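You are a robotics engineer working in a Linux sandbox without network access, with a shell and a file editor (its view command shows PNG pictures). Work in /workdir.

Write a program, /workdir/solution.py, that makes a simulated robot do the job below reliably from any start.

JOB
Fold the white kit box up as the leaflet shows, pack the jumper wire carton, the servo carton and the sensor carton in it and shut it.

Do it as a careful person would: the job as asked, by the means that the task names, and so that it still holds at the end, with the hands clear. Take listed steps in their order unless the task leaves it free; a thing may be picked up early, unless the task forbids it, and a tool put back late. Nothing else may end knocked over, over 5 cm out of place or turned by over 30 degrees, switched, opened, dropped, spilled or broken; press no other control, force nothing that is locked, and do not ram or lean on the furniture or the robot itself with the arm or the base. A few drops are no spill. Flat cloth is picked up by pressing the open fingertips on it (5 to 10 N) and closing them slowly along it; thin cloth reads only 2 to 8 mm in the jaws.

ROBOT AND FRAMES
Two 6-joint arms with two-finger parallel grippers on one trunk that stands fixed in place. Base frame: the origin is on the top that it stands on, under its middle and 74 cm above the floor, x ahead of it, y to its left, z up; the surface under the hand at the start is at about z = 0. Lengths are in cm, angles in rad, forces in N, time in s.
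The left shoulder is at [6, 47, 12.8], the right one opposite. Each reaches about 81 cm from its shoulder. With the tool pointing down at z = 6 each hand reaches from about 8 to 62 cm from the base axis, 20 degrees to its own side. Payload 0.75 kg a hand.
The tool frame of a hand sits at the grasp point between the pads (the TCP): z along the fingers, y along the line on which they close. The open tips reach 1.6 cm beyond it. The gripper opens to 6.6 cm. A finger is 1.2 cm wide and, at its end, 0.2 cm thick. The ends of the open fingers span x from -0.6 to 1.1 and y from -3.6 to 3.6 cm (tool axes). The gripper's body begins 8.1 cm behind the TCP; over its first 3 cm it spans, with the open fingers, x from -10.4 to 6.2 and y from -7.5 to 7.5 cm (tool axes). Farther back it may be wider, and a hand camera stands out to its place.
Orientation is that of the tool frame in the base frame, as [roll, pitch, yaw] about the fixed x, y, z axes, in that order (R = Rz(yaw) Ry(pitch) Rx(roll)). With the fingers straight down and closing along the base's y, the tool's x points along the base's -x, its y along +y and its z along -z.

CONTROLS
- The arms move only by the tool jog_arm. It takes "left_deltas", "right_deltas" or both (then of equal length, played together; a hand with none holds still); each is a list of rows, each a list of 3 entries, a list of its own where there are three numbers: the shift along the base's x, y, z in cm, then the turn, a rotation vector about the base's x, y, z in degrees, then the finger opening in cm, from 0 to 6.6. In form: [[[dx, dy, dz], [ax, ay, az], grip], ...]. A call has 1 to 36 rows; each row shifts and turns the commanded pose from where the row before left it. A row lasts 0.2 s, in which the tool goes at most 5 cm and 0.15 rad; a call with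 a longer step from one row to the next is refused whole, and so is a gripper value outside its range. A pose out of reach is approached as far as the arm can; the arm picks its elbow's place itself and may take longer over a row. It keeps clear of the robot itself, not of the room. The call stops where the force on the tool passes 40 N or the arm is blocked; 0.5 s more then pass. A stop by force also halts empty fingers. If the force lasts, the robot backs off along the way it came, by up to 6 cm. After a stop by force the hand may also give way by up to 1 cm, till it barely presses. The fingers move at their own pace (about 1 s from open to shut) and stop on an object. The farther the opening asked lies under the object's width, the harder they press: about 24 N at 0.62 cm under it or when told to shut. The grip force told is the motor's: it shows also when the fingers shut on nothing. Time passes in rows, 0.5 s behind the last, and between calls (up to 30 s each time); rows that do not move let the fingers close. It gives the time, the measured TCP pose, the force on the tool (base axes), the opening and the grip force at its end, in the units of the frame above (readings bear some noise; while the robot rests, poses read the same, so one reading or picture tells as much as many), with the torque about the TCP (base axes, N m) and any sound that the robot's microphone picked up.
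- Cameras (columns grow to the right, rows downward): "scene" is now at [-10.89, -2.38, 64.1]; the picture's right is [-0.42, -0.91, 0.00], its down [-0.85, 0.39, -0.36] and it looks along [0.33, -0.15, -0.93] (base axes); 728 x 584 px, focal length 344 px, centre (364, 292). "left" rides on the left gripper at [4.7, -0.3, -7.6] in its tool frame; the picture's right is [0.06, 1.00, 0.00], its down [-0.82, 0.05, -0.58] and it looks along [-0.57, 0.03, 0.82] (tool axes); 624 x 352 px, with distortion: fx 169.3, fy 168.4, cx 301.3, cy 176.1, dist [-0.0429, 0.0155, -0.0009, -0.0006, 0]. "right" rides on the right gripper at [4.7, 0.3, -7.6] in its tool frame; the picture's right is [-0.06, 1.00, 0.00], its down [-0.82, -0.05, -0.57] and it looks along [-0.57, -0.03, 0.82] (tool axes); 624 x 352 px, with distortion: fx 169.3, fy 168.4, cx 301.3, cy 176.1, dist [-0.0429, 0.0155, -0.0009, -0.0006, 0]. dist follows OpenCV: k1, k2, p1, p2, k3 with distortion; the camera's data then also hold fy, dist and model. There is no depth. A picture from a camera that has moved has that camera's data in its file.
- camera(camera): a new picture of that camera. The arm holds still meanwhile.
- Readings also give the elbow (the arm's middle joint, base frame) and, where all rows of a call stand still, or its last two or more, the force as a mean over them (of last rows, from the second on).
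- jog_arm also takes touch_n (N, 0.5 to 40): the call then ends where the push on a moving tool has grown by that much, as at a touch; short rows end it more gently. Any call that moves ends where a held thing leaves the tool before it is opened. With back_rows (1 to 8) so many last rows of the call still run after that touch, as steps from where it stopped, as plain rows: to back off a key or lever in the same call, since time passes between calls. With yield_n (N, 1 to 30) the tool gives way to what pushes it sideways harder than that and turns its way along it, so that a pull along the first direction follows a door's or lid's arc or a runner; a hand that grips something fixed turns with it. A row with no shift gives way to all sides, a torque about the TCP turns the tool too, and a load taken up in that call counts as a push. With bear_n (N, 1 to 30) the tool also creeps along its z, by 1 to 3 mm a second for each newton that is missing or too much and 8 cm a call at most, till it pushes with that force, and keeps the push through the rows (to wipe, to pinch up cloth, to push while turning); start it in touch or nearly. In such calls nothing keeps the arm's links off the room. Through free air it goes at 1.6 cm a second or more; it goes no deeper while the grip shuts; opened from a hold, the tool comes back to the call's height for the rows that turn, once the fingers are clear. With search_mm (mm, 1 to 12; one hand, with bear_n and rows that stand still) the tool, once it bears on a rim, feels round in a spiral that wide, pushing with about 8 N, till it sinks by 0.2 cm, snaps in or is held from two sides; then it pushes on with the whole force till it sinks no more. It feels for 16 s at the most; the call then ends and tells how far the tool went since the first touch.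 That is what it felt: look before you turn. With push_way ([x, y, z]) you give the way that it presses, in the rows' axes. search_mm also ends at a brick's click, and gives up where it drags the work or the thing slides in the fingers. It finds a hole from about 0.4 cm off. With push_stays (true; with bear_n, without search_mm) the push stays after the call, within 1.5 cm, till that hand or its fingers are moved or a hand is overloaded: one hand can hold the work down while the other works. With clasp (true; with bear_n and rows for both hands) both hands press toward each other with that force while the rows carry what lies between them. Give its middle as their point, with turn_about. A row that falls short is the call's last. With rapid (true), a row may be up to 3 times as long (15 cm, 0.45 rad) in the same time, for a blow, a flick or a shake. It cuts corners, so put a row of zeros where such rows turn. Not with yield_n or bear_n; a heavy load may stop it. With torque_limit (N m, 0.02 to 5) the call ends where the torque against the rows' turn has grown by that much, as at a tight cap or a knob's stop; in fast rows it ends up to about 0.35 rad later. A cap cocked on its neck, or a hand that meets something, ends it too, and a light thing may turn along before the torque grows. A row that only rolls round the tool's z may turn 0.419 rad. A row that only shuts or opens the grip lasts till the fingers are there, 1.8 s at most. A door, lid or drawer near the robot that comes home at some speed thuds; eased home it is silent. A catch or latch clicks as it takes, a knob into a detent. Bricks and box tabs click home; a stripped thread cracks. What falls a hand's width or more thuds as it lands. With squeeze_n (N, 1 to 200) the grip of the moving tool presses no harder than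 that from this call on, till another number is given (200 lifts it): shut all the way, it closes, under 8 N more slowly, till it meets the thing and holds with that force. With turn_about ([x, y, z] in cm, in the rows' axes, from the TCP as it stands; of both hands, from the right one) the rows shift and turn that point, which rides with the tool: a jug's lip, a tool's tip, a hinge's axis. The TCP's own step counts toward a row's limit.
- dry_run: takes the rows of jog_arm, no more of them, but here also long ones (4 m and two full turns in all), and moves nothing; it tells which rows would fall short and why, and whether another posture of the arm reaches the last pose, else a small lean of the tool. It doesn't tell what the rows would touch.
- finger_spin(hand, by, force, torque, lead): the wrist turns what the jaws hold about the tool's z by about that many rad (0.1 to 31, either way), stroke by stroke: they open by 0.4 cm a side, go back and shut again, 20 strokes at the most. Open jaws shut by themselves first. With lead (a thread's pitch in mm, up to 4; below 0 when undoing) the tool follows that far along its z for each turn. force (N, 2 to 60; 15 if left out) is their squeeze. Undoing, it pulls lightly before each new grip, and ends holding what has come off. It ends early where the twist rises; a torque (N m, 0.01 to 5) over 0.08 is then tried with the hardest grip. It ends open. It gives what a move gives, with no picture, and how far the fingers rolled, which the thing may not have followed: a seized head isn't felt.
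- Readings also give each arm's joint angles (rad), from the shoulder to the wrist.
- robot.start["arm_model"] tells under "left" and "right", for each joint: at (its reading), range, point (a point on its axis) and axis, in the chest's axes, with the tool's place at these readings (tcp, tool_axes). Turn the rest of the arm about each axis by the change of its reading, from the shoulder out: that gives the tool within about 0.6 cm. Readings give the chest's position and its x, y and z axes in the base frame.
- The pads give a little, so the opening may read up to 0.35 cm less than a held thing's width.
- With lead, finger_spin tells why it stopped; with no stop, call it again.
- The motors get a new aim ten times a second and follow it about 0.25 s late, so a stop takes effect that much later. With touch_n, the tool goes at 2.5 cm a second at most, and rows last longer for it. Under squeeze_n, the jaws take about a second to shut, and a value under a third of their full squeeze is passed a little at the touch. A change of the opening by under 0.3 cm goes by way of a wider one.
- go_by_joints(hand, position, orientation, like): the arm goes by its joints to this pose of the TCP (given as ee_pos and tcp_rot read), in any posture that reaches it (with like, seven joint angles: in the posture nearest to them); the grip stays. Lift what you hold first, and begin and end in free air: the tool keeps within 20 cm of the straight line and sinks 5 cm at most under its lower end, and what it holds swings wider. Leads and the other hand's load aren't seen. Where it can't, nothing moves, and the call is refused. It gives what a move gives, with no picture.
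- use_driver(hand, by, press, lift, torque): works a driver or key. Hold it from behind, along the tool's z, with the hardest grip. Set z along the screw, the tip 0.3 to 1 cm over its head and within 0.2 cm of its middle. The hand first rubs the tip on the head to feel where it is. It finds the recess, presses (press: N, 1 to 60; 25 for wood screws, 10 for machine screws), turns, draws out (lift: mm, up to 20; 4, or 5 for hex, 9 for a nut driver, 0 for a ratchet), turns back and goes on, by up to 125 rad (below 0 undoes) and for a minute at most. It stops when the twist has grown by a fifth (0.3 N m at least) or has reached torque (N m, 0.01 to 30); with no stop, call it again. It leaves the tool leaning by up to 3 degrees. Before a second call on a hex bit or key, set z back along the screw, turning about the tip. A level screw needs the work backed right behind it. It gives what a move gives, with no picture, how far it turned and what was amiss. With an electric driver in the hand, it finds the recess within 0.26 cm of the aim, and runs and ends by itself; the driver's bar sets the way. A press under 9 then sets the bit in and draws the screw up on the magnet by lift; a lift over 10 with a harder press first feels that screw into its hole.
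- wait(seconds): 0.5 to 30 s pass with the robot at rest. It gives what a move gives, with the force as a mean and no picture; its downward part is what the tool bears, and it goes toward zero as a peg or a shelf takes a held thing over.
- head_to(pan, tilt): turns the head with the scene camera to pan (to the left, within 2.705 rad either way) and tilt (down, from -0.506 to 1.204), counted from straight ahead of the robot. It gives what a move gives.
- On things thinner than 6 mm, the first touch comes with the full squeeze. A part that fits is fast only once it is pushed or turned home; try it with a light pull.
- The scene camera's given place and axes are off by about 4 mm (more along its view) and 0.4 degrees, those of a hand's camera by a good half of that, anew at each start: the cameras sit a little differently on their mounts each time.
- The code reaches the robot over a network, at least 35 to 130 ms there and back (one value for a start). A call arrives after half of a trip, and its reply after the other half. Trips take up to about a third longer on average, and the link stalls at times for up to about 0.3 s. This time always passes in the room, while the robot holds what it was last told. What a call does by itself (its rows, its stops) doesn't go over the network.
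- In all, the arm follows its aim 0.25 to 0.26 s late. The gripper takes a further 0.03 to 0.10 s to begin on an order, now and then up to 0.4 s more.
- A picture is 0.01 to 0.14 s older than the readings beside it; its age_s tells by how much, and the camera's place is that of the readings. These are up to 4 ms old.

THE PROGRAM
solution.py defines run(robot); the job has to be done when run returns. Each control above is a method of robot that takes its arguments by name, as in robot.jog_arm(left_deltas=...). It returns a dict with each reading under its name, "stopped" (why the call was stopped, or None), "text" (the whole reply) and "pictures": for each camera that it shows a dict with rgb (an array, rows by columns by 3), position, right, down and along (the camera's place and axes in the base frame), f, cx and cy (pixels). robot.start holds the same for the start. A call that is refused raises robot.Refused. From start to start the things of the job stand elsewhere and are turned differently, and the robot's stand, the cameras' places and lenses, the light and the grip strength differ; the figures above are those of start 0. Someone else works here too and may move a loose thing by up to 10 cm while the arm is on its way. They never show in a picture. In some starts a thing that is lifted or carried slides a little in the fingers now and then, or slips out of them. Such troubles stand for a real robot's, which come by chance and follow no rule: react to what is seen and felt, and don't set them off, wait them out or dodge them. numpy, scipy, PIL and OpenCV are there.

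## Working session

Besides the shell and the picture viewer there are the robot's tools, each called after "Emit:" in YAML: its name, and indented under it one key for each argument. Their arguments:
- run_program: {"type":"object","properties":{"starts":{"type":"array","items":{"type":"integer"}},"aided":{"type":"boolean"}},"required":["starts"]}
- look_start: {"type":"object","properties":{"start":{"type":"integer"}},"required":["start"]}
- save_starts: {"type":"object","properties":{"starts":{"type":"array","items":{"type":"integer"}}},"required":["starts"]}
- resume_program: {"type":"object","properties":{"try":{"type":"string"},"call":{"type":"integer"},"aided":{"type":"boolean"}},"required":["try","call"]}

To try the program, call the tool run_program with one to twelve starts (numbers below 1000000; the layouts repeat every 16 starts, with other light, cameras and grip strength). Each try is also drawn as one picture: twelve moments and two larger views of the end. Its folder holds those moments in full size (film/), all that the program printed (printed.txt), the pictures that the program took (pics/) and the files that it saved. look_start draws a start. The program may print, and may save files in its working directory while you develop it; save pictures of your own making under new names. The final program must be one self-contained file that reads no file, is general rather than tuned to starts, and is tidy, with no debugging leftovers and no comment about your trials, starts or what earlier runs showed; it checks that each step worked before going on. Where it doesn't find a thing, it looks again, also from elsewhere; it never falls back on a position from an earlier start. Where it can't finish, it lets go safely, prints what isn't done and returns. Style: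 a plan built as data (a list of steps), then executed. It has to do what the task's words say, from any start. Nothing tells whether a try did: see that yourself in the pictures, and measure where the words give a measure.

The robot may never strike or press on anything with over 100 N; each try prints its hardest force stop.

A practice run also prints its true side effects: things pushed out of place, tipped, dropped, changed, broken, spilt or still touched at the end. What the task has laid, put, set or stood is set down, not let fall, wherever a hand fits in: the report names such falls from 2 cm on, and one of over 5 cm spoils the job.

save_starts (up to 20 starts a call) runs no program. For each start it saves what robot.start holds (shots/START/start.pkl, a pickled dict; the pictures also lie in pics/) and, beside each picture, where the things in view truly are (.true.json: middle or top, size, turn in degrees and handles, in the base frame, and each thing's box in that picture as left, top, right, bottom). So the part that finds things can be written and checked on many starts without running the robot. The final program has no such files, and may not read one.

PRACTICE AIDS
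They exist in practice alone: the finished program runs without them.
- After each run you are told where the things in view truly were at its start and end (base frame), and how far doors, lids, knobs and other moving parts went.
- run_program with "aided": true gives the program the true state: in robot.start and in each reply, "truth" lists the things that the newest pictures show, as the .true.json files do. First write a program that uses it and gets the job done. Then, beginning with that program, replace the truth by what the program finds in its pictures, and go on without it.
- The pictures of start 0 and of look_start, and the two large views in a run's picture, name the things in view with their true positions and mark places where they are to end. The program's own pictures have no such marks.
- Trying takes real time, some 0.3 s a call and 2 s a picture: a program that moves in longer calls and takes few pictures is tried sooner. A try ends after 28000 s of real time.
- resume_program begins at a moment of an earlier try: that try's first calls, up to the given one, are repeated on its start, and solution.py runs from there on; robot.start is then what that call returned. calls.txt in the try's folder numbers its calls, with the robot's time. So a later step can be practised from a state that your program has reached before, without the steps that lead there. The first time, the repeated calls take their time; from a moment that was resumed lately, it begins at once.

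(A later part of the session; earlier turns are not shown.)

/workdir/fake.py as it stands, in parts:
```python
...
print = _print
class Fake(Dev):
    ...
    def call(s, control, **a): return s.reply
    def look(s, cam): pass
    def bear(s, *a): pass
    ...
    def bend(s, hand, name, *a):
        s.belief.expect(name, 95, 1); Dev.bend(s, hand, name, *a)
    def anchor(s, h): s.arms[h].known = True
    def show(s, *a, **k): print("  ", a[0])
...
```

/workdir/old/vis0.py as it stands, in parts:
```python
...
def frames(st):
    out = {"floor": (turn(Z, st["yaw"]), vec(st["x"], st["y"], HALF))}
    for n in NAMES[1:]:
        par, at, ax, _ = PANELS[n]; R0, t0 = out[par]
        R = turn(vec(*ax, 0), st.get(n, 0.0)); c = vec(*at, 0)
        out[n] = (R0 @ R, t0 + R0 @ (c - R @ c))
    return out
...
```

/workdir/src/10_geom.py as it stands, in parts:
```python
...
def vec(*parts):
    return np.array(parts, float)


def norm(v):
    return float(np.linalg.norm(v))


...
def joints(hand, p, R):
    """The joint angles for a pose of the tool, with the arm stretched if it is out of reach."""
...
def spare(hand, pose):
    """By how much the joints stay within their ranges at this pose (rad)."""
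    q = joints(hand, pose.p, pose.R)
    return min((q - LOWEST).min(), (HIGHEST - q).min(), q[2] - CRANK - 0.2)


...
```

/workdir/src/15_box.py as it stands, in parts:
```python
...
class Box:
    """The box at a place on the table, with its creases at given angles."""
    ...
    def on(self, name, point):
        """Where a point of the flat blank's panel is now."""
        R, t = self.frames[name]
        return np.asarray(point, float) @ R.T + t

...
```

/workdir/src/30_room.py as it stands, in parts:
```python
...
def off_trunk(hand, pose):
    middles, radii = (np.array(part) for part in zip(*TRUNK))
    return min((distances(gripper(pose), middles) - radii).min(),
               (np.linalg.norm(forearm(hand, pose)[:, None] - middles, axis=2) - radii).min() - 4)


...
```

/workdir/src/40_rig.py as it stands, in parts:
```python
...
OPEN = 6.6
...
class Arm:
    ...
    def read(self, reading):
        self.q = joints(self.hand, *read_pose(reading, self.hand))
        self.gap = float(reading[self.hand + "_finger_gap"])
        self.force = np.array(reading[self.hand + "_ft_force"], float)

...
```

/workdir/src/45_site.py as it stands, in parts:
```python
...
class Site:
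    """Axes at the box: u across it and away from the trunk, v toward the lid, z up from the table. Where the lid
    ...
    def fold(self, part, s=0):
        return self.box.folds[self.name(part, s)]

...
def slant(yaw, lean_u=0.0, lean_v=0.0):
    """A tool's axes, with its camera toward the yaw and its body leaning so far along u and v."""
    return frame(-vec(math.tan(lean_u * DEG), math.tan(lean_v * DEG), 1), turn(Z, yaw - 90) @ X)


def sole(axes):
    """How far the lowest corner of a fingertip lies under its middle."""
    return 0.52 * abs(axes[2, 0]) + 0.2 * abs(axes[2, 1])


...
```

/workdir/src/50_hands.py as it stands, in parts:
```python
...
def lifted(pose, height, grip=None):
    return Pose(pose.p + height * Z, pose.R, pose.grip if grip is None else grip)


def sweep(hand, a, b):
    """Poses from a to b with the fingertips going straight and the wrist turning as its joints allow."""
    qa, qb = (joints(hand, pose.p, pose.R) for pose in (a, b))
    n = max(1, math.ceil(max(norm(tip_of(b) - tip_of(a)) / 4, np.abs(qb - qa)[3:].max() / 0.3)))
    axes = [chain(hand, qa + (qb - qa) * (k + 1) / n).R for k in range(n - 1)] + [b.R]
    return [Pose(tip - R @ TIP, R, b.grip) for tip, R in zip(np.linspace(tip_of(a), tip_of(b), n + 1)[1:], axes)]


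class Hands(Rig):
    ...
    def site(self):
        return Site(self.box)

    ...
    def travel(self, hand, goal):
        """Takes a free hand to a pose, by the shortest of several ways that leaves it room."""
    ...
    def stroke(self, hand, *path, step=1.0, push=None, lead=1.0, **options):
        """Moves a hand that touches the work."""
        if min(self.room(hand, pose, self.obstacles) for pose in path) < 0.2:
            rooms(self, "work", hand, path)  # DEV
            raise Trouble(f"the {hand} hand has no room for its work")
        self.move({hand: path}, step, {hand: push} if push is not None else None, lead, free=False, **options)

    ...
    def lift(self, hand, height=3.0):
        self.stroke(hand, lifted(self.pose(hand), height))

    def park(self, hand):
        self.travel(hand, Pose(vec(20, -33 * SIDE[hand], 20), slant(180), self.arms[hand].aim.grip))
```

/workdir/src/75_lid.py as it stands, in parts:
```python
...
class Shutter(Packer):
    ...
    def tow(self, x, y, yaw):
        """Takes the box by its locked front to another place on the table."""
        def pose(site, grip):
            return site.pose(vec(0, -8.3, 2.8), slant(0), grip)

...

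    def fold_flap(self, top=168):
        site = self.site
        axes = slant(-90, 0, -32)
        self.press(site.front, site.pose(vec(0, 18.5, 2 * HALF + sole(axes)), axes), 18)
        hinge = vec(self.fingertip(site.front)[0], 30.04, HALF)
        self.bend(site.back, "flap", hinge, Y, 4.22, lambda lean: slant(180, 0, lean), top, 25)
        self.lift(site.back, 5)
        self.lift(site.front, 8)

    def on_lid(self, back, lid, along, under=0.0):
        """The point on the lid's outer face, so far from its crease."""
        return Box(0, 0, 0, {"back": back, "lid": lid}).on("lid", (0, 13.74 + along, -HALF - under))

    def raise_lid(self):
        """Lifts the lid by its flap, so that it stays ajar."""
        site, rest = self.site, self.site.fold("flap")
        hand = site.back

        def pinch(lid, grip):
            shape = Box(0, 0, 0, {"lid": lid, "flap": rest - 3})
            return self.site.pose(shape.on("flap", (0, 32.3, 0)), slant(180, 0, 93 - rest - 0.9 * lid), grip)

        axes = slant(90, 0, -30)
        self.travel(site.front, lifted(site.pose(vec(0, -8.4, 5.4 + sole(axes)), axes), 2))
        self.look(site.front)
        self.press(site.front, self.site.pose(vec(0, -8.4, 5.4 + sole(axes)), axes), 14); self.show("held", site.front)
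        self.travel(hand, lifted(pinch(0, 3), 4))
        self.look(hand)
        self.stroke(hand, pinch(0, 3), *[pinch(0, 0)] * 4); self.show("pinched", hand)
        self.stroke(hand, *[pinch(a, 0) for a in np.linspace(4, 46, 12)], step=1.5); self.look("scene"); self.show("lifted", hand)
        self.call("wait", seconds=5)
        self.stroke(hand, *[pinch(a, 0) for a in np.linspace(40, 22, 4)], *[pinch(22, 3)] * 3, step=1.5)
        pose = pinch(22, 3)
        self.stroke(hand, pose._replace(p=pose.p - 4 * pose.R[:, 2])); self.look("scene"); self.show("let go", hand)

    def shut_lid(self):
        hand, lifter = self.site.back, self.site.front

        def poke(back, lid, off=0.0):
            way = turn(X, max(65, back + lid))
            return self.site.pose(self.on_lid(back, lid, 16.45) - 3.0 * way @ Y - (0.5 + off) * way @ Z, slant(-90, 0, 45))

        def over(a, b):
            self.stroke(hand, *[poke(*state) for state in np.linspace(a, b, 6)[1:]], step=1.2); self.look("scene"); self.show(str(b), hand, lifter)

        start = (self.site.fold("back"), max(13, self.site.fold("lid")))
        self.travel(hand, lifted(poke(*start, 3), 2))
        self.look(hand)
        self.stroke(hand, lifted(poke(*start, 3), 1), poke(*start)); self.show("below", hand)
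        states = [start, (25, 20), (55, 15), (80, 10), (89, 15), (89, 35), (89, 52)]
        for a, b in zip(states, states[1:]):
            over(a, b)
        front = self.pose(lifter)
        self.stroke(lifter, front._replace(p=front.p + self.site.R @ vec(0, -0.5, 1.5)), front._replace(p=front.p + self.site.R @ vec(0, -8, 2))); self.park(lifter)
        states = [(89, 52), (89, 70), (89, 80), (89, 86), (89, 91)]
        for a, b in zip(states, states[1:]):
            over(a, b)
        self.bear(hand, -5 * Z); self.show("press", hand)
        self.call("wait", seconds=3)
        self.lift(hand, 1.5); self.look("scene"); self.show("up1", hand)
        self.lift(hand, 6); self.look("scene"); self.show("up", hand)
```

```bash
cd /workdir
python3 - <<'E'
s=open('src/75_lid.py').read()
s=s.replace('''        def pinch(lid, grip):
            shape = Box(0, 0, 0, {"lid": lid, "flap": rest - 3})
            return self.site.pose(shape.on("flap", (0, 32.3, 0)), slant(180, 0, 93 - rest - 0.9 * lid), grip)
''','''        def pinch(lid, grip, back=0, pull=0.0):
            shape = Box(0, 0, 0, {"back": back, "lid": lid, "flap": rest - 3})
            point = shape.on("flap", (0, 32.3, 0)) + pull * shape.frames["lid"][0] @ Y
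            return self.site.pose(point, slant(180, 0, 93 - rest - 0.9 * (back + lid)), grip)
''')
s=s.replace('''        self.stroke(hand, *[pinch(a, 0) for a in np.linspace(4, 46, 12)], step=1.5); self.look("scene"); self.show("lifted", hand)
''','''        self.stroke(hand, *[pinch(0, 0, a, 0.25) for a in np.linspace(4, 42, 11)], step=1.5); self.look("scene"); self.show("back", hand)
        self.stroke(hand, *[pinch(l, 0, b) for b, l in ((35, 12), (27, 22), (18, 31), (9, 39), (2, 45))], step=1.5); self.look("scene"); self.show("lifted", hand)
''').replace("vec(0, -8.4, 5.4","vec(0, -8.6, 5.4")
i=s.index('    def shut_lid')
s=s[:i]+'''    def shut_lid(self):
        hand, lifter = self.site.back, self.site.front

        def poke(v, z):
            return self.site.pose(vec(0, v, z), slant(-90, 0, 45))

        self.travel(hand, poke(31.5, 5))
        self.look(hand)
        self.stroke(hand, poke(31, 2.2), poke(28.3, 2)); self.show("below", hand)
        for v, z in ((23.5, 7), (17.5, 10), (15, 9.5), (12.5, 9), (10, 8.5), (8, 8.3), (5, 8.2), (2, 7.9), (-1.5, 7.2), (-3.5, 6.4), (-4.5, 5.6)):
            self.stroke(hand, poke(v, z), step=0.8); self.look("scene"); self.show(f"{v} {z}", hand)
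        self.bear(hand, -5 * Z); self.show("press", hand, lifter)
        self.call("wait", seconds=3)
        self.lift(hand, 1.5); self.look("scene"); self.show("up1", hand)
        self.lift(hand, 6); self.look("scene"); self.show("up", hand)
        self.park(hand); self.lift(lifter); self.park(lifter)
'''
open('src/75_lid.py','w').write(s)
E
cat > exp/e21.py <<'E'
def experiment(A):
    S = A.site; F, L = S.front, S.back
    A.raise_lid(); A.shut_lid(); A.look("scene"); A.show("SHUT")
E
cp runs/058_start13/state.pkl state.pkl; ./mk e21; python3 fake.py e21 058 2>&1 | tail -4
```

```text
  File "solution", line 1345, in experiment
  File "solution", line 1228, in raise_lid
  File "solution", line 913, in stroke
Trouble: the left hand has no room for its work
```

Emit:
resume_program:
  try: "058_start13"
  call: 272
  aided: true

```text
start 13: the program ran to its end; ended at 814 s after 10 calls; force stops 0; side effects: pack box roll is still touched; pack box flap is still touched; picture: runs/062_start13/film.png
truly, at the start (base frame, cm): white kit box middle [18.2, 14.4, 0.2], turned -1.0 degrees; jumper wire carton middle [11.3, -16.4, 0.9], turned -61.0 degrees; white kit box inside top [18.2, 14.6, 0.3], turned -1.0 degrees; servo carton middle [1.3, -18.0, 1.0], turned -139.0 degrees; sensor carton middle [31.7, -15.8, 1.0], turned 161.0 degrees; box leaflet middle [48.7, 17.8, 13.3], turned -70.0 degrees; white kit box right side middle [29.9, 14.3, 0.2], turned to 0.0 degrees (shut 90.0, open 0.0); white kit box right front ear middle [29.8, 3.0, 0.2], turned to -0.0 degrees (shut 90.0, open 0.0); white kit box inner wall middle [18.0, -2.5, 0.2], turned to -0.0 degrees (shut 90.0, open 0.0); white kit box right back ear middle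 [30.1, 25.5, 0.2], turned to 0.0 degrees (shut 90.0, open 0.0); white kit box front wall middle [18.1, 3.2, 0.2], turned to -0.0 degrees (shut 90.0, open 0.0); white kit box wall top middle [18.0, 0.3, 0.2], turned to -0.0 degrees (shut 90.0, open 0.0); white kit box back wall middle [18.4, 25.7, 0.2], turned to -0.0 degrees (shut 90.0, open 0.0); label printer power button middle [48.1, -40.2, 8.3], slid to -0.0 (shut 0.0, open 0.2); white kit box right lid wing middle [29.2, 36.6, 0.2], turned to 0.0 degrees (shut 90.0, open 0.0); white kit box left side middle [6.5, 14.6, 0.2], turned to 0.0 degrees (shut 90.0, open 0.0)
truly, at the end (base frame, cm): white kit box middle [20.3, -5.9, 0.3], turned -4.0 degrees; jumper wire carton middle [16.7, -4.4, 1.3], turned 86.0 degrees; white kit box inside top [20.3, -5.8, 0.4], turned -4.0 degrees; servo carton middle [23.2, -1.7, 1.5], turned 86.0 degrees; sensor carton middle [22.8, -8.7, 1.4], turned 87.0 degrees; white kit box lid flap middle [21.8, 17.0, 16.0], turned to 92.5 degrees (shut 90.0, open 0.0); white kit box wall top middle [19.8, -14.3, 5.3], turned to 80.3 degrees (shut 90.0, open 0.0); white kit box front wall middle [19.8, -14.6, 2.7], turned to 90.4 degrees (shut 90.0, open 0.0); white kit box inner wall middle [19.8, -13.9, 2.8], turned to 98.7 degrees (shut 90.0, open 0.0); white kit box lid middle [21.5, 12.8, 8.8], turned to 14.2 degrees (shut 90.0, open 0.0); white kit box right lid wing middle [29.7, 11.2, 10.4], turned to 103.0 degrees (shut 90.0, open 0.0); white kit box left lid wing middle [13.1, 12.2, 10.4], turned to 98.6 degrees (shut 90.0, open 0.0); white kit box left side middle [11.2, -5.4, 2.8], turned to 90.0 degrees (shut 90.0, open 0.0); white kit box right side middle [29.5, -6.6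, 2.8], turned to 90.1 degrees (shut 90.0, open 0.0); white kit box back wall middle [21.0, 4.9, 1.7], turned to 30.0 degrees (shut 90.0, open 0.0); white kit box left back ear middle [14.6, 2.8, 2.9], turned to 88.6 degrees (shut 90.0, open 0.0)
truly, parts that move: white kit box right side turns from 90 (shut) to 0 (open) degrees: 0 at the start, 0 to 90.1 on the way, 90.1 at the end; white kit box right front ear turns from 90 (shut) to 0 (open) degrees: -0 at the start, -0 to 90.1 on the way, 90.1 at the end; white kit box inner wall turns from 90 (shut) to 0 (open) degrees: -0 at the start, -0 to 98.8 on the way, 98.7 at the end; white kit box right back ear turns from 90 (shut) to 0 (open) degrees: 0 at the start, 0 to 88.7 on the way, 88.7 at the end; white kit box front wall turns from 90 (shut) to 0 (open) degrees: -0 at the start, -0 to 90.5 on the way, 90.4 at the end; white kit box wall top turns from 90 (shut) to 0 (open) degrees: -0 at the start, -0 to 80.3 on the way, 80.3 at the end; white kit box back wall turns from 90 (shut) to 0 (open) degrees: -0 at the start, -0 to 30 on the way, 30 at the end; label printer power button slides from 0 (shut) to 2 (open) mm: -0 at the start, -0 to -0 on the way, -0 at the end
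```

```bash
cd /workdir; ./last
```

```text
== /workdir/runs/062_start13
resumed 797.1 797.3
#277 806s held (20.3,-6.0,-3.0,t0)   |r [-0.07 -8.74  5.37] F=[-1 -4 14] g=0.0
#280 811s pinched (20.3,-6.0,-3.0,t0) P=98.7  |l [ 0.05 29.64  2.11] F=[ 1 -2  7] g=0.2
#282 814s back (20.3,-5.9,-4.0,t1) B=29.9 L=14.2 P=92.6  |l [-0.19 22.95 15.89] F=[-5 17 -3] g=0.2
   room work hands 13.2 trunk 16.0 spare -0.08
Traceback (most recent call last):
  File "solution.py", line 1334, in run
    try: experiment(A)
  File "solution.py", line 1345, in experiment
    A.raise_lid(); A.shut_lid(); A.look("scene"); A.show("SHUT")
  File "solution.py", line 1228, in raise_lid
    self.stroke(hand, *[pinch(l, 0, b) for b, l in ((35, 12), (27, 22), (18, 31), (9, 39), (2, 45))], step=1.5); self.look("scene"); self.show("lifted", hand)
  File "solution.py", line 913, in stroke
    raise Trouble(f"the {hand} hand has no room for its work")
<run_path>.Trouble: the left hand has no room for its work
```

```bash
cd /workdir; python3 - <<'E'
s=open('src/75_lid.py').read()
s=s.replace("93 - rest - 0.9 * (back + lid)","93 - rest - back - lid").replace("np.linspace(4, 42, 11)","np.linspace(4, 40, 10)").replace("((35, 12), (27, 22), (18, 31), (9, 39), (2, 45))","((30, 12), (22, 21), (14, 29), (8, 35), (2, 41))")
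open('src/75_lid.py','w').write(s)
E
cat > exp/e21.py <<'E'
def experiment(A):
    S = A.site; F, L = S.front, S.back
    A.tow(21.5, -1.5, -2); A.raise_lid(); A.shut_lid(); A.look("scene"); A.show("SHUT")
E
cp runs/058_start13/state.pkl state.pkl; ./mk e21; python3 fake.py e21 058 2>&1 | tail -8
```

```text
   -1.5 7.2
   -3.5 6.4
   -4.5 5.6
   press
   up1
   up
   SHUT
ok 1.2 s
```

Emit:
resume_program:
  try: "058_start13"
  call: 272
  aided: true

```text
start 13: the program ran to its end; ended at 895 s after 56 calls; force stops 0; side effects: none; picture: runs/063_start13/film.png
truly, at the start (base frame, cm): white kit box middle [18.2, 14.4, 0.2], turned -1.0 degrees; jumper wire carton middle [11.3, -16.4, 0.9], turned -61.0 degrees; white kit box inside top [18.2, 14.6, 0.3], turned -1.0 degrees; servo carton middle [1.3, -18.0, 1.0], turned -139.0 degrees; sensor carton middle [31.7, -15.8, 1.0], turned 161.0 degrees; box leaflet middle [48.7, 17.8, 13.3], turned -70.0 degrees; white kit box right side middle [29.9, 14.3, 0.2], turned to 0.0 degrees (shut 90.0, open 0.0); white kit box right front ear middle [29.8, 3.0, 0.2], turned to -0.0 degrees (shut 90.0, open 0.0); white kit box inner wall middle [18.0, -2.5, 0.2], turned to -0.0 degrees (shut 90.0, open 0.0); white kit box right back ear middle [30.1, 25.5, 0.2], turned to 0.0 degrees (shut 90.0, open 0.0); white kit box front wall middle [18.1, 3.2, 0.2], turned to -0.0 degrees (shut 90.0, open 0.0); white kit box wall top middle [18.0, 0.3, 0.2], turned to -0.0 degrees (shut 90.0, open 0.0); white kit box back wall middle [18.4, 25.7, 0.2], turned to -0.0 degrees (shut 90.0, open 0.0); label printer power button middle [48.1, -40.2, 8.3], slid to -0.0 (shut 0.0, open 0.2); white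 kit box right lid wing middle [29.2, 36.6, 0.2], turned to 0.0 degrees (shut 90.0, open 0.0); white kit box left side middle [6.5, 14.6, 0.2], turned to 0.0 degrees (shut 90.0, open 0.0)
truly, at the end (base frame, cm): white kit box middle [21.7, -1.9, 0.2], turned -4.0 degrees; jumper wire carton middle [18.0, -0.3, 1.2], turned 85.0 degrees; white kit box inside top [21.7, -1.8, 0.3], turned -4.0 degrees; servo carton middle [24.6, 2.3, 1.3], turned 85.0 degrees; sensor carton middle [24.1, -4.8, 1.3], turned 86.0 degrees; white kit box lid flap middle [22.8, 12.3, 19.2], turned to 99.7 degrees (shut 90.0, open 0.0); white kit box lid middle [22.8, 12.6, 11.2], turned to 40.1 degrees (shut 90.0, open 0.0); white kit box left lid wing middle [14.3, 11.4, 11.9], turned to 98.4 degrees (shut 90.0, open 0.0); white kit box right lid wing middle [30.9, 10.1, 11.9], turned to 102.7 degrees (shut 90.0, open 0.0); white kit box wall top middle [21.0, -10.3, 5.3], turned to 81.2 degrees (shut 90.0, open 0.0); white kit box front wall middle [21.0, -10.6, 2.7], turned to 89.5 degrees (shut 90.0, open 0.0); white kit box inner wall middle [21.1, -9.9, 2.8], turned to 97.9 degrees (shut 90.0, open 0.0); white kit box back wall middle [22.5, 8.7, 1.7], turned to 37.0 degrees (shut 90.0, open 0.0); white kit box left back ear middle [16.1, 6.9, 2.7], turned to 88.6 degrees (shut 90.0, open 0.0); white kit box right back ear middle [28.6, 5.9, 2.7], turned to 89.1 degrees (shut 90.0, open 0.0); box leaflet middle [50.1, 17.9, 13.3], turned -72.0 degrees
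truly, parts that move: white kit box right side turns from 90 (shut) to 0 (open) degrees: 0 at the start, 0 to 90.1 on the way, 90.1 at the end; white kit box right front ear turns from 90 (shut) to 0 (open) degrees: -0 at the start, -0 to 89.9 on the way, 89.9 at the end; white kit box inner wall turns from 90 (shut) to 0 (open) degrees: -0 at the start, -0 to 99.9 on the way, 97.9 at the end; white kit box right back ear turns from 90 (shut) to 0 (open) degrees: 0 at the start, 0 to 90 on the way, 89.1 at the end; white kit box front wall turns from 90 (shut) to 0 (open) degrees: -0 at the start, -0 to 90.5 on the way, 89.5 at the end; white kit box wall top turns from 90 (shut) to 0 (open) degrees: -0 at the start, -0 to 81.2 on the way, 81.2 at the end; white kit box back wall turns from 90 (shut) to 0 (open) degrees: -0 at the start, -0 to 90.5 on the way, 37 at the end; label printer power button slides from 0 (shut) to 2 (open) mm: -0 at the start, -0 to -0 on the way, -0 at the end
```

```bash
cd /workdir; ./last
```

```text
== /workdir/runs/063_start13
resumed 797.1 797.3
#275 808s pinched (20.3,-5.9,-3.0,t0)   |r [-0.03 -8.48  2.51] F=[-2 -1  7] g=0.8
#282 826s held (21.4,-1.9,-2.0,t0)   |r [-0.04 -8.69  5.33] F=[ 1  0 12] g=0.0
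#285 832s pinched (21.4,-1.9,-2.0,t0) P=98.2  |l [-0.03 29.73  2.26] F=[ 0 -2  5] g=0.2
#287 834s back (21.4,-1.7,-3.0,t1) B=28.1 L=13.7 P=96.9  |l [-0.44 23.31 15.32] F=[-6 14 -2] g=0.2
#289 836s lifted (21.6,-1.8,-4.0,t0) B=16.4 L=22.4 P=106.2  |l [-0.29 24.27 13.06] F=[-1  3 11] g=0.2
#293 847s let go (21.6,-1.9,-4.0,t0) B=6.5 L=8.0 P=102.4  |l [-0.01 25.6  11.42] F=[-1  5 -6] g=3.0
#296 855s below (21.6,-1.9,-4.0,t0)   |l [ 0.   28.26  1.92] F=[-7  5  3] g=0.0
#298 857s 23.5 7 (21.6,-1.9,-4.0,t0) B=18.6 L=20.5  |l [ 0.14 23.57  7.  ] F=[ 1  3 -8] g=0.0
#300 860s 17.5 10 (21.6,-1.9,-4.0,t0) B=33.2 L=27.7  |l [ 0.24 17.56  9.94] F=[-5  9  0] g=0.0
#302 862s 15 9.5 (21.6,-1.9,-4.0,t0) B=43.5 L=25.9  |l [ 0.14 15.15  9.36] F=[-6 11  0] g=0.0
#304 864s 12.5 9 (21.7,-1.9,-4.0,t0) B=78.7 L=-9.6  |l [ 0.52 12.36 10.36] F=[-5 16 14] g=0.0
#306 865s 10 8.5 (21.7,-1.9,-4.0,t0) B=81.8 L=3.9  |l [ 0.16 10.07  8.47] F=[-5 10  2] g=0.0
#308 867s 8 8.3 (21.7,-1.9,-4.0,t0) B=90.5 L=13.3  |l [0.29 8.1  8.39] F=[-4 13  2] g=0.0
#310 868s 5 8.2 (21.7,-1.9,-4.0,t0) L=48.5  |l [0.37 5.19 8.23] F=[-5 14  1] g=0.0
#312 870s 2 7.9 (21.7,-1.9,-4.0,t0) L=68.2  |l [0.27 1.96 8.1 ] F=[-4 12  2] g=0.0
#314 872s -1.5 7.2 (21.7,-1.9,-4.0,t0) L=79.6  |l [ 0.21 -1.57  7.43] F=[-5 11  3] g=0.0
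#316 874s -3.5 6.4 (21.7,-1.9,-4.0,t0) L=84.9  |l [ 0.23 -3.63  6.68] F=[-4 12  2] g=0.0
#318 875s -4.5 5.6 (21.7,-1.9,-4.0,t0) L=88.3  |l [ 0.2  -4.61  5.99] F=[-5 11  4] g=0.0
#319 876s press (21.7,-1.9,-4.0,t0) L=91.1  |l [ 0.21 -4.66  5.38] F=[-4  8  2] g=0.0 |r [-0.07 -8.82  5.33] F=[ 1 -2 12] g=0.0
#322 881s up1 (21.7,-1.9,-4.0,t0) L=86.8  |l [ 0.21 -4.73  6.4 ] F=[-1  2 -7] g=0.0
#324 883s up (21.7,-1.9,-4.0,t0) B=84.7 L=69.9  |l [ 0.09 -4.82 11.99] F=[-1  1 -8] g=0.0
#328 895s SHUT (21.7,-1.9,-4.0,t0) B=37.0 L=40.1 P=99.7 
```

```bash
cd /workdir
python3 - <<'E'
s=open('src/75_lid.py').read()
i=s.index('    def raise_lid')
s=s[:i]+'''    def raise_lid(self):
        """Lifts the lid by its flap, so that it stays ajar."""
        site, rest = self.site, self.site.fold("flap")
        hand = site.back

        def pinch(back, grip, flap):
            shape = Box(0, 0, 0, {"back": back, "flap": flap})
            return self.site.pose(shape.on("flap", (0, 32.5, 0)), slant(180, 0, 90 - flap - back), grip)

        axes = slant(90, 0, -42)
        self.travel(site.front, lifted(site.pose(vec(0, -8.6, 5.4 + sole(axes)), axes), 2))
        self.look(site.front)
        self.press(site.front, self.site.pose(vec(0, -8.6, 5.4 + sole(axes)), axes), 14); self.show("held", site.front)
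        self.travel(hand, lifted(pinch(0, 3, rest), 4))
        self.look(hand)
        self.stroke(hand, pinch(0, 3, rest), *[pinch(0, 0, rest)] * 4); self.show("pinched", hand)
        self.stroke(hand, *[pinch(0, 0, a) for a in (90, 80, 70, 60, 58, 58, 58)]); self.look("scene"); self.show("opened", hand)  # DEV
        rest = 64
        self.stroke(hand, *[pinch(a, 0, rest) for a in np.linspace(4, 68, 14)], step=1.5); self.look("scene"); self.show("back", hand)
        self.call("wait", seconds=5)
        self.stroke(hand, *[pinch(a, 0, rest) for a in np.linspace(60, 26, 6)], *[pinch(26, 3, rest)] * 3, step=1.5)
        pose = pinch(26, 3, rest)
        self.stroke(hand, pose._replace(p=pose.p - 4 * pose.R[:, 2])); self.look("scene"); self.show("let go", hand)

    def shut_lid(self):
        hand, lifter = self.site.back, self.site.front

        def poke(v, z):
            return self.site.pose(vec(0, v, z), slant(-90, 0, 45))

        def cup(lid, flap, clear=0.0):
            shape = Box(0, 0, 0, {"back": 89, "lid": lid, "flap": flap})
            top, front = shape.on("lid", (0, 27.4, -0.35 - clear)), shape.on("flap", (0, 32.7, -0.2 - clear))
            across = top - front
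            return self.site.pose((top + front) / 2, slant(0, 0, -math.degrees(math.atan2(across[2], across[1]))), norm(across))

        self.travel(hand, poke(32.5, 5))
        self.look(hand)
        self.stroke(hand, poke(32, 2.2), poke(28.3, 2)); self.show("below", hand)
        for v, z in ((23.5, 7), (17.5, 11), (13, 12), (9.5, 11.5), (7.5, 9), (5, 8.5), (2.5, 9), (1, 9.7)):
            self.stroke(hand, poke(v, z), step=0.8); self.look("scene"); self.show(f"{v} {z}", hand)
        front = self.pose(lifter)
        self.stroke(lifter, *[front._replace(p=front.p + self.site.R @ way) for way in (vec(0, -1, 1.2), vec(0, -7, 3), vec(0, -8, 12))], step=2)
        self.look("scene"); self.show("free", hand)
        self.stroke(lifter, *sweep(lifter, self.pose(lifter), lifted(cup(60, 62, 0.5), 3)), step=3)
        self.look(lifter)
        self.stroke(lifter, cup(60, 62, 0.5), cup(64, 64)); self.look("scene"); self.show("cupped", lifter)
        self.stroke(hand, poke(3, 12), poke(12, 9), poke(11.5, 3.8), poke(9.1, 3.8), step=1.5); self.look("scene"); self.show("backed", hand)
        for state in ((65, 80), (67, 100), (69, 116), (74, 116), (79, 112)):
            self.stroke(lifter, cup(*state), step=0.5); self.look("scene"); self.show(str(state), lifter, hand)
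        press = lambda lid, lean: self.site.pose(self.on_lid(89, lid, 13.7, 0.1), slant(0, 0, lean), OPEN, Y)
        self.stroke(lifter, press(79, -25), press(80, -10)); self.look("scene"); self.show("opened", lifter)
        self.stroke(lifter, press(86, -10), step=0.6); self.look("scene"); self.show("86", lifter)
        self.stroke(lifter, press(91, -10), step=0.6); self.look("scene"); self.show("91", lifter)
        self.bear(lifter, -5 * Z); self.show("press", hand, lifter)
        self.call("wait", seconds=3)
        self.lift(lifter, 2); self.look("scene"); self.show("up1", lifter)
        self.lift(lifter, 6); self.look("scene"); self.show("up", lifter)
        self.stroke(hand, poke(13, 5)); self.look("scene"); self.show("unbacked")
        self.park(hand); self.park(lifter)
        for _ in range(2):
            self.call("wait", seconds=15); self.look("scene"); print(self.true)
'''
open('src/75_lid.py','w').write(s)
E
cat > exp/e21.py <<'E'
def experiment(A):
    S = A.site; F, L = S.front, S.back
    A.raise_lid(); A.shut_lid(); A.look("scene"); A.show("SHUT")
E
cp runs/058_start13/state.pkl state.pkl; ./mk e21; python3 fake.py e21 058 2>&1 | tail -14 | cut -c1-200
```

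```text
   held
   pinched
   opened
   room work hands 14.9 trunk 16.9 spare -0.38
Traceback (most recent call last):
  File "/workdir/fake.py", line 27, in <module>
    t0 = time.time(); experiment(A); print("ok %.1f s" % (time.time() - t0))
                      ~~~~~~~~~~^^^
  File "solution", line 1367, in experiment
  File "solution", line 1228, in raise_lid
  File "solution", line 913, in stroke
Trouble: the left hand has no room for its work
```

```bash
cd /workdir; python3 - <<'E'
from dev import *
for y in (-6,-2,2,6):
  S=Site(Box(20.3,y,-3)); 
  print(y,[(b,round(float(spare('left',S.pose(Box(0,0,0,{'back':b,'flap':64}).on('flap',(0,32.5,0)),slant(180,0,26-b),0))),2)) for b in range(0,90,8)])
E
```

```text
-6 [(0, 0.48), (8, 0.61), (16, 0.77), (24, 0.95), (32, 0.75), (40, 0.53), (48, 0.31), (56, 0.08), (64, -0.19), (72, -0.55), (80, -0.62), (88, -0.68)]
-2 [(0, 0.41), (8, 0.53), (16, 0.68), (24, 0.85), (32, 0.76), (40, 0.56), (48, 0.36), (56, 0.16), (64, -0.06), (72, -0.32), (80, -0.62), (88, -0.68)]
2 [(0, 0.37), (8, 0.47), (16, 0.61), (24, 0.76), (32, 0.76), (40, 0.58), (48, 0.4), (56, 0.21), (64, 0.02), (72, -0.18), (80, -0.42), (88, -0.68)]
6 [(0, 0.35), (8, 0.44), (16, 0.55), (24, 0.69), (32, 0.75), (40, 0.59), (48, 0.42), (56, 0.25), (64, 0.08), (72, -0.09), (80, -0.28), (88, -0.48)]
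```

```bash
cd /workdir; python3 - <<'E'
s=open('src/75_lid.py').read()
s=s.replace('''        def pinch(back, grip, flap):
            shape = Box(0, 0, 0, {"back": back, "flap": flap})
            return self.site.pose(shape.on("flap", (0, 32.5, 0)), slant(180, 0, 90 - flap - back), grip)
''','''        def pinch(back, grip, flap, lid=0):
            shape = Box(0, 0, 0, {"back": back, "lid": lid, "flap": flap})
            return self.site.pose(shape.on("flap", (0, 32.5, 0)), slant(180, 0, 90 - flap - back - lid), grip)
''').replace("np.linspace(4, 68, 14)","np.linspace(4, 54, 12)").replace('''        self.call("wait", seconds=5)
        self.stroke(hand, *[pinch(a, 0, rest) for a in np.linspace(60, 26, 6)], *[pinch(26, 3, rest)] * 3, step=1.5)
        pose = pinch(26, 3, rest)
''','''        self.stroke(hand, *[pinch(b, 0, rest, 54 - b) for b in (45, 35, 25, 18)]); self.look("scene"); self.show("lid", hand)
        self.stroke(hand, *[pinch(18 * k, 0, rest, 36 * k) for k in (0.85, 0.7, 0.5)], *[pinch(9, 3, rest, 18)] * 3, step=1.5)
        pose = pinch(9, 3, rest, 18)
''')
open('src/75_lid.py','w').write(s)
E
./mk e21; python3 fake.py e21 058 2>&1 | tail -12 | cut -c1-200
```

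```text
   (74, 116)
Traceback (most recent call last):
  File "/workdir/fake.py", line 27, in <module>
    t0 = time.time(); experiment(A); print("ok %.1f s" % (time.time() - t0))
                      ~~~~~~~~~~^^^
  File "solution", line 1367, in experiment
  File "solution", line 1259, in shut_lid
  File "solution", line 914, in stroke
  File "/workdir/fake.py", line 23, in move
    if min(spare(h, q) for q in path) < -0.03: raise Trouble("reach")
                                               ^^^^^^^^^^^^^^^^^^^^^^
Trouble: reach
```

```bash
cd /workdir; python3 - <<'E'
from dev import *
for x,y in ((20.3,-6),(22,0),(26,4)):
 S=Site(Box(x,y,-3))
 for yaw in (0,180):
  print(x,y,yaw)
  for lid,flap in ((60,62),(67,100),(69,116),(79,112)):
    shape = Box(0, 0, 0, {"back": 89, "lid": lid, "flap": flap})
    top, front = shape.on("lid", (0, 27.4, -0.35)), shape.on("flap", (0, 32.7, -0.2)); a=top-front; l=-math.degrees(math.atan2(a[2], a[1]))
    p=S.pose((top+front)/2,slant(yaw,0,l),norm(a)); print('   ',round(l),round(norm(a),1),joints('right',p.p,p.R),round(spare('right',p),2),round(off_trunk('right',p),1))
E
```

```text
20.3 -6 0
    -2 4.8 [ 1.2   0.1   1.74  0.01  1.27 -1.89] 0.88 13.1
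    -28 3.8 [ 1.1  -0.12  2.17  0.31  0.67 -2.2 ] 0.55 15.6
    -38 3.3 [ 1.05 -0.16  2.31  0.66  0.47 -2.55] 0.35 16.6
    -46 3.4 [ 0.99 -0.12  2.47  1.39  0.37  2.95] 0.05 17.6
20.3 -6 180
    -2 4.8 [1.18 0.1  1.74 0.01 1.28 1.23] 0.87 16.6
    -28 3.8 [ 1.08 -0.11  2.17  0.32  0.67  0.92] 0.55 17.5
    -38 3.3 [ 1.03 -0.15  2.3   0.67  0.48  0.56] 0.36 17.8
    -46 3.4 [ 0.97 -0.11  2.46  1.38  0.39 -0.2 ] 0.27 17.8
22 0 0
    -2 4.8 [ 1.21  0.3   1.46  0.01  1.36 -1.88] 0.79 12.4
    -28 3.8 [ 1.13  0.07  1.95  0.28  0.69 -2.13] 0.57 13.1
    -38 3.3 [ 1.1   0.03  2.1   0.59  0.47 -2.45] 0.35 13.6
    -46 3.4 [1.06 0.05 2.26 1.31 0.34 3.09] -0.09 13.9
22 0 180
    -2 4.8 [1.2  0.3  1.45 0.01 1.36 1.25] 0.79 16.2
    -28 3.8 [1.12 0.07 1.94 0.29 0.7  0.99] 0.58 16.4
    -38 3.3 [1.08 0.03 2.09 0.6  0.48 0.67] 0.36 16.5
    -46 3.4 [ 1.04  0.06  2.25  1.3   0.35 -0.06] 0.23 16.4
26 4 0
    -2 4.8 [ 1.17  0.48  1.17  0.01  1.46 -1.92] 0.69 15.8
    -28 3.8 [ 1.08  0.23  1.73  0.29  0.76 -2.17] 0.64 15.3
    -38 3.3 [ 1.05  0.18  1.89  0.57  0.54 -2.45] 0.42 15.2
    -46 3.4 [ 1.01  0.2   2.05  1.15  0.39 -3.06] -0.06 14.8
26 4 180
    -2 4.8 [1.15 0.49 1.15 0.01 1.47 1.21] 0.68 19.6
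    -28 3.8 [1.07 0.24 1.72 0.29 0.77 0.95] 0.65 18.9
    -38 3.3 [1.04 0.19 1.88 0.58 0.55 0.67] 0.43 18.7
    -46 3.4 [1.   0.2  2.04 1.15 0.4  0.08] 0.28 18.3
```

```bash
cd /workdir; sed -i 's/slant(0, 0, -math.degrees(math.atan2(across/slant(180, 0, -math.degrees(math.atan2(across/; s/self.on_lid(89, lid, 13.7, 0.1), slant(0, 0, lean)/self.on_lid(89, lid, 13.7, 0.1), slant(180, 0, lean)/' src/75_lid.py; ./mk e21; python3 fake.py e21 058 2>&1 | tail -5 | cut -c1-200
```

```text
   unbacked
{'x': 20.3, 'y': -6.0, 'yaw': -3.0, 'right side': 90.1, 'right front ear': 89.6, 'inner': 98.8, 'right back ear': 88.7, 'front': 89.5, 'top': 80.3, 'back': 0.0, 'right wing': 103.0, 'left side': 90.0,
{'x': 20.3, 'y': -6.0, 'yaw': -3.0, 'right side': 90.1, 'right front ear': 89.6, 'inner': 98.8, 'right back ear': 88.7, 'front': 89.5, 'top': 80.3, 'back': 0.0, 'right wing': 103.0, 'left side': 90.0,
   SHUT
ok 0.8 s
```

Emit:
resume_program:
  try: "058_start13"
  call: 272
  aided: true

```text
start 13: the program ran to its end; ended at 871 s after 46 calls; force stops 0; side effects: none; picture: runs/064_start13/film.png
truly, at the start (base frame, cm): white kit box middle [18.2, 14.4, 0.2], turned -1.0 degrees; jumper wire carton middle [11.3, -16.4, 0.9], turned -61.0 degrees; white kit box inside top [18.2, 14.6, 0.3], turned -1.0 degrees; servo carton middle [1.3, -18.0, 1.0], turned -139.0 degrees; sensor carton middle [31.7, -15.8, 1.0], turned 161.0 degrees; box leaflet middle [48.7, 17.8, 13.3], turned -70.0 degrees; white kit box right side middle [29.9, 14.3, 0.2], turned to 0.0 degrees (shut 90.0, open 0.0); white kit box right front ear middle [29.8, 3.0, 0.2], turned to -0.0 degrees (shut 90.0, open 0.0); white kit box inner wall middle [18.0, -2.5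, 0.2], turned to -0.0 degrees (shut 90.0, open 0.0); white kit box right back ear middle [30.1, 25.5, 0.2], turned to 0.0 degrees (shut 90.0, open 0.0); white kit box front wall middle [18.1, 3.2, 0.2], turned to -0.0 degrees (shut 90.0, open 0.0); white kit box wall top middle [18.0, 0.3, 0.2], turned to -0.0 degrees (shut 90.0, open 0.0); white kit box back wall middle [18.4, 25.7, 0.2], turned to -0.0 degrees (shut 90.0, open 0.0); label printer power button middle [48.1, -40.2, 8.3], slid to -0.0 (shut 0.0, open 0.2); white kit box right lid wing middle [29.2, 36.6, 0.2], turned to 0.0 degrees (shut 90.0, open 0.0); white kit box left side middle [6.5, 14.6, 0.2], turned to 0.0 degrees (shut 90.0, open 0.0)
truly, at the end (base frame, cm): white kit box middle [10.8, -22.1, 0.2], turned -53.0 degrees; jumper wire carton middle [8.9, -18.6, 1.2], turned 35.0 degrees; white kit box inside top [11.0, -22.0, 0.3], turned -53.0 degrees; servo carton middle [14.4, -22.8, 1.3], turned 32.0 degrees; sensor carton middle [9.3, -26.3, 1.3], turned 34.0 degrees; white kit box lid middle [26.0, -10.7, 8.5], turned to -0.5 degrees (shut 90.0, open 0.0); white kit box wall top middle [4.1, -27.1, 5.3], turned to 81.5 degrees (shut 90.0, open 0.0); white kit box inner wall middle [4.5, -26.8, 2.8], turned to 97.6 degrees (shut 90.0, open 0.0); white kit box lid flap middle [30.0, -7.7, 15.2], turned to 90.4 degrees (shut 90.0, open 0.0); white kit box front wall middle [3.9, -27.3, 2.7], turned to 89.5 degrees (shut 90.0, open 0.0); white kit box left lid wing middle [20.2, -4.5, 10.2], turned to 98.4 degrees (shut 90.0, open 0.0); white kit box right lid wing middle [30.2, -17.8, 10.2], turned to 102.8 degrees (shut 90.0, open 0.0); white kit box back wall middle [19.3, -15.7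, 1.8], turned to 39.2 degrees (shut 90.0, open 0.0); white kit box left side middle [5.3, -14.7, 2.7], turned to 89.8 degrees (shut 90.0, open 0.0); white kit box right side middle [16.3, -29.4, 2.7], turned to 89.9 degrees (shut 90.0, open 0.0); white kit box left back ear middle [13.7, -12.0, 2.7], turned to 89.4 degrees (shut 90.0, open 0.0)
truly, parts that move: white kit box right side turns from 90 (shut) to 0 (open) degrees: 0 at the start, 0 to 90.1 on the way, 89.9 at the end; white kit box right front ear turns from 90 (shut) to 0 (open) degrees: -0 at the start, -0 to 89.6 on the way, 89.6 at the end; white kit box inner wall turns from 90 (shut) to 0 (open) degrees: -0 at the start, -0 to 98.8 on the way, 97.6 at the end; white kit box right back ear turns from 90 (shut) to 0 (open) degrees: 0 at the start, 0 to 113.9 on the way, 89.5 at the end; white kit box front wall turns from 90 (shut) to 0 (open) degrees: -0 at the start, -0 to 90.6 on the way, 89.5 at the end; white kit box wall top turns from 90 (shut) to 0 (open) degrees: -0 at the start, -0 to 81.5 on the way, 81.5 at the end; white kit box back wall turns from 90 (shut) to 0 (open) degrees: -0 at the start, -0 to 91.4 on the way, 39.2 at the end; label printer power button slides from 0 (shut) to 2 (open) mm: -0 at the start, -0 to -0 on the way, -0 at the end
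```

```bash
cd /workdir; ./last
```

```text
== /workdir/runs/064_start13
resumed 797.1 797.3
#277 806s held (20.3,-6.0,-3.0,t0)   |r [ 0.06 -8.75  5.38] F=[-2  1 12] g=0.0
#280 811s pinched (20.3,-6.0,-3.0,t0)   |l [ 0.03 29.52  2.27] F=[ 1 -2  8] g=0.2
#282 814s opened (20.3,-5.9,-3.0,t0) P=57.2  |l [ 0.05 31.05  2.13] F=[ 1 -6  4] g=0.2
#284 820s back (20.5,-5.9,-3.0,t1) L=13.4 P=62.4  |l [-0.14 20.3  19.44] F=[-5 16 -7] g=0.2
#286 822s lid (20.6,-6.1,-3.0,t0) B=35.7 L=12.2 P=72.0  |l [ 0.01 22.44 17.1 ] F=[  5 -11   8] g=0.2
#289 827s let go (20.6,-6.1,-4.0,t0) L=-1.2 P=82.6  |l [ 0.14 27.93 14.65] F=[ 0  0 -8] g=3.0
#292 834s below (20.5,-6.5,-4.0,t5) B=14.4  |l [ 0.26 29.06  1.71] F=[-7 14  5] g=0.0
#294 837s 23.5 7 (20.6,-6.6,-5.0,t0) B=29.1 L=6.8  |l [-0.4  23.63  7.05] F=[-1  5 -6] g=0.0
#296 840s 17.5 11 (20.7,-6.5,-6.0,t0) B=47.5 L=11.2  |l [-0.19 17.35 10.97] F=[-6 10  0] g=0.0
#298 842s 13 12 (21.3,-5.9,-9.0,t11) B=55.5 L=6.7 P=90.3  |l [-1.04 12.31 11.97] F=[-7 10 -1] g=0.0
#300 843s 9.5 11.5 (22.0,-5.7,-13.0,t24) T=81.3 L=0.9  |l [-1.04  9.29 11.57] F=[-9 11  0] g=0.0
#302 845s 7.5 9 (22.6,-6.2,-17.0,t14) B=83.0  |l [-0.95  8.02  8.98] F=[-10   9   0] g=0.0
#304 847s 5 8.5 (23.5,-7.2,-25.0,t15) be+=112.3 B=91.3 be-=112.1  |l [-0.44  7.2   8.96] F=[-14  27   6] g=0.0
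#306 849s 2.5 9 (25.3,-8.7,-40.0,t18) be+=113.8 be-=113.8  |l [-0.47  6.83  9.77] F=[-15  31   8] g=0.0
#308 852s 1 9.7 (26.4,-10.1,-53.0,t22)   |l [-0.42  6.35 10.82] F=[-18  24   6] g=0.0
#310 855s free (21.3,-14.0,-52.0,t0) I=97.6 be+=89.6 B=69.7 L=3.3 be-=89.6  |l [-0.16 12.78 10.75] F=[-5  0 -1] g=0.0
#314 859s cupped (21.3,-14.0,-52.0,t0)   |r [-0.1  -5.51 11.43] F=[-7 11  2] g=4.7
#316 864s backed (10.8,-22.1,-53.0,t0) B=39.1 L=-0.5  |l [-0.18 22.38  4.09] F=[-10   1   3] g=0.0
#318 870s (65, 80) (10.8,-22.1,-53.0,t0)   |r [-0.01 -5.5  10.95] F=[-10   6   1] g=4.4 |l [-0.05 22.36  4.24] F=[-6  1  1] g=0.0
   room work hands 25.9 trunk 19.3 spare -0.12
Traceback (most recent call last):
  File "solution.py", line 1356, in run
    try: experiment(A)
  File "solution.py", line 1367, in experiment
    A.raise_lid(); A.shut_lid(); A.look("scene"); A.show("SHUT")
  File "solution.py", line 1259, in shut_lid
    self.stroke(lifter, cup(*state), step=0.5); self.look("scene"); self.show(str(state), lifter, hand)
  File "solution.py", line 913, in stroke
    raise Trouble(f"the {hand} hand has no room for its work")
<run_path>.Trouble: the right hand has no room for its work
```

```bash
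cd /workdir
python3 - <<'E'
s=open('src/75_lid.py').read()
s=s.replace("def fold_flap(self, top=168)","def fold_flap(self, top=122)").replace("lambda lean: slant(180, 0, lean), top, 25)","lambda lean: slant(180, 0, lean), top, 0.5)")
i=s.index("        axes = slant(90, 0, -42)"); j=s.index("    def shut_lid")
s=s[:i]+'''        axes = slant(90, 0, -42)
        self.travel(site.front, lifted(site.pose(vec(0, -7.5, 5.4 + sole(axes)), axes, 5), 2))
        self.look(site.front)
        self.press(site.front, self.site.pose(vec(0, -7.5, 5.4 + sole(axes)), axes, 5), 18); self.show("held", site.front)
        self.travel(hand, lifted(pinch(0, 3, rest), 4))
        self.look(hand)
        self.stroke(hand, pinch(0, 3, rest), *[pinch(0, 0, rest)] * 4); self.show("pinched", hand)
        self.stroke(hand, *[pinch(a, 0, rest) for a in np.linspace(4, 54, 12)], step=1.5); self.look("scene"); self.show("back", hand, site.front)
        self.call("wait", seconds=5)
        self.stroke(hand, *[pinch(a, 0, rest) for a in (45, 36, 27, 20)], *[pinch(20, 3, rest)] * 3, step=1.5)
        pose = pinch(20, 3, rest)
        self.stroke(hand, pose._replace(p=pose.p - 4 * pose.R[:, 2])); self.look("scene"); self.show("let go", hand)

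'''+s[j:]
s=s.replace("(13, 12), (9.5, 11.5), (7.5, 9), (5, 8.5), (2.5, 9), (1, 9.7)","(13, 13), (9, 14), (5.8, 13.6), (7.3, 8.8), (5, 8.5), (2.5, 9), (1, 9.7)").replace('self.show(f"{v} {z}", hand)','self.show(f"{v} {z}", hand, lifter)')
open('src/75_lid.py','w').write(s)
E
cat > exp/e22.py <<'E'
def experiment(A):
    S = A.site; F, L = S.front, S.back
    A.park(L); A.lift(F, 8); A.fold_flap(); A.look("scene"); A.show("FLAP")
    A.raise_lid(); A.shut_lid(); A.look("scene"); A.show("SHUT")
E
cp runs/058_start13/state.pkl state.pkl; ./mk e22; sed -i 's/s.belief.expect(name, 95, 1)/s.belief.expect(name, 62 if name == "flap" else 95, 1)/' fake.py; python3 fake.py e22 058 731 2>&1 | tail -3 | cut -c1-200
```

```text
{'x': 20.4, 'y': -5.8, 'yaw': -3.0, 'right side': 90.1, 'right front ear': 89.6, 'inner': 98.8, 'right back ear': 88.7, 'front': 89.5, 'top': 80.2, 'back': -0.1, 'right wing': 103.0, 'left side': 90.0
   SHUT
ok 1.3 s
```

Emit:
resume_program:
  try: "058_start13"
  call: 252
  aided: true

```text
start 13: the program ran to its end; ended at 855 s after 78 calls; force stops 1, the hardest at 40 N; side effects: pack box lid is still touched; picture: runs/065_start13/film.png
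truly, at the start (base frame, cm): white kit box middle [18.2, 14.4, 0.2], turned -1.0 degrees; jumper wire carton middle [11.3, -16.4, 0.9], turned -61.0 degrees; white kit box inside top [18.2, 14.6, 0.3], turned -1.0 degrees; servo carton middle [1.3, -18.0, 1.0], turned -139.0 degrees; sensor carton middle [31.7, -15.8, 1.0], turned 161.0 degrees; box leaflet middle [48.7, 17.8, 13.3], turned -70.0 degrees; white kit box right side middle [29.9, 14.3, 0.2], turned to 0.0 degrees (shut 90.0, open 0.0); white kit box right front ear middle [29.8, 3.0, 0.2], turned to -0.0 degrees (shut 90.0, open 0.0); white kit box inner wall middle [18.0, -2.5, 0.2], turned to -0.0 degrees (shut 90.0, open 0.0); white kit box right back ear middle [30.1, 25.5, 0.2], turned to 0.0 degrees (shut 90.0, open 0.0); white kit box front wall middle [18.1, 3.2, 0.2], turned to -0.0 degrees (shut 90.0, open 0.0); white kit box wall top middle [18.0, 0.3, 0.2], turned to -0.0 degrees (shut 90.0, open 0.0); white kit box back wall middle [18.4, 25.7, 0.2], turned to -0.0 degrees (shut 90.0, open 0.0); label printer power button middle [48.1, -40.2, 8.3], slid to -0.0 (shut 0.0, open 0.2); white kit box right lid wing middle [29.2, 36.6, 0.2], turned to 0.0 degrees (shut 90.0, open 0.0); white kit box left side middle [6.5, 14.6, 0.2], turned to 0.0 degrees (shut 90.0, open 0.0)
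truly, at the end (base frame, cm): white kit box middle [20.0, -10.2, 0.2], turned -6.0 degrees; white kit box lid flap middle [19.3, -17.6, 7.3], turned to 94.6 degrees (shut 90.0, open 0.0); white kit box wall top middle [19.2, -18.5, 5.2], turned to 94.9 degrees (shut 90.0, open 0.0); white kit box back wall middle [20.9, -1.6, 2.7], turned to 90.4 degrees (shut 90.0, open 0.0); white kit box inner wall middle [19.2, -18.1, 2.7], turned to 84.3 degrees (shut 90.0, open 0.0); white kit box front wall middle [19.2, -18.8, 2.7], turned to 89.4 degrees (shut 90.0, open 0.0); white kit box lid middle [20.1, -9.4, 7.3], turned to 74.9 degrees (shut 90.0, open 0.0); white kit box right lid wing middle [28.2, -11.1, 5.5], turned to 102.7 degrees (shut 90.0, open 0.0); white kit box left lid wing middle [11.6, -9.4, 5.5], turned to 98.3 degrees (shut 90.0, open 0.0); white kit box left side middle [10.9, -9.3, 2.7], turned to 90.0 degrees (shut 90.0, open 0.0); box leaflet middle [50.1, 17.9, 13.3], turned -72.0 degrees; label printer middle [56.9, -37.0, 6.5], turned -92.0 degrees
truly, parts that move: white kit box right side turns from 90 (shut) to 0 (open) degrees: 0 at the start, 0 to 90.1 on the way, 90.1 at the end; white kit box right front ear turns from 90 (shut) to 0 (open) degrees: -0 at the start, -0 to 90.3 on the way, 90.3 at the end; white kit box inner wall turns from 90 (shut) to 0 (open) degrees: -0 at the start, -0 to 100.2 on the way, 84.3 at the end; white kit box right back ear turns from 90 (shut) to 0 (open) degrees: 0 at the start, 0 to 90.1 on the way, 90 at the end; white kit box front wall turns from 90 (shut) to 0 (open) degrees: -0 at the start, -0 to 90.5 on the way, 89.4 at the end; white kit box wall top turns from 90 (shut) to 0 (open) degrees: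 -0 at the start, -0 to 94.9 on the way, 94.9 at the end; white kit box back wall turns from 90 (shut) to 0 (open) degrees: -0 at the start, -0.1 to 90.5 on the way, 90.4 at the end; label printer power button slides from 0 (shut) to 2 (open) mm: -0 at the start, -0 to -0 on the way, -0 at the end
```

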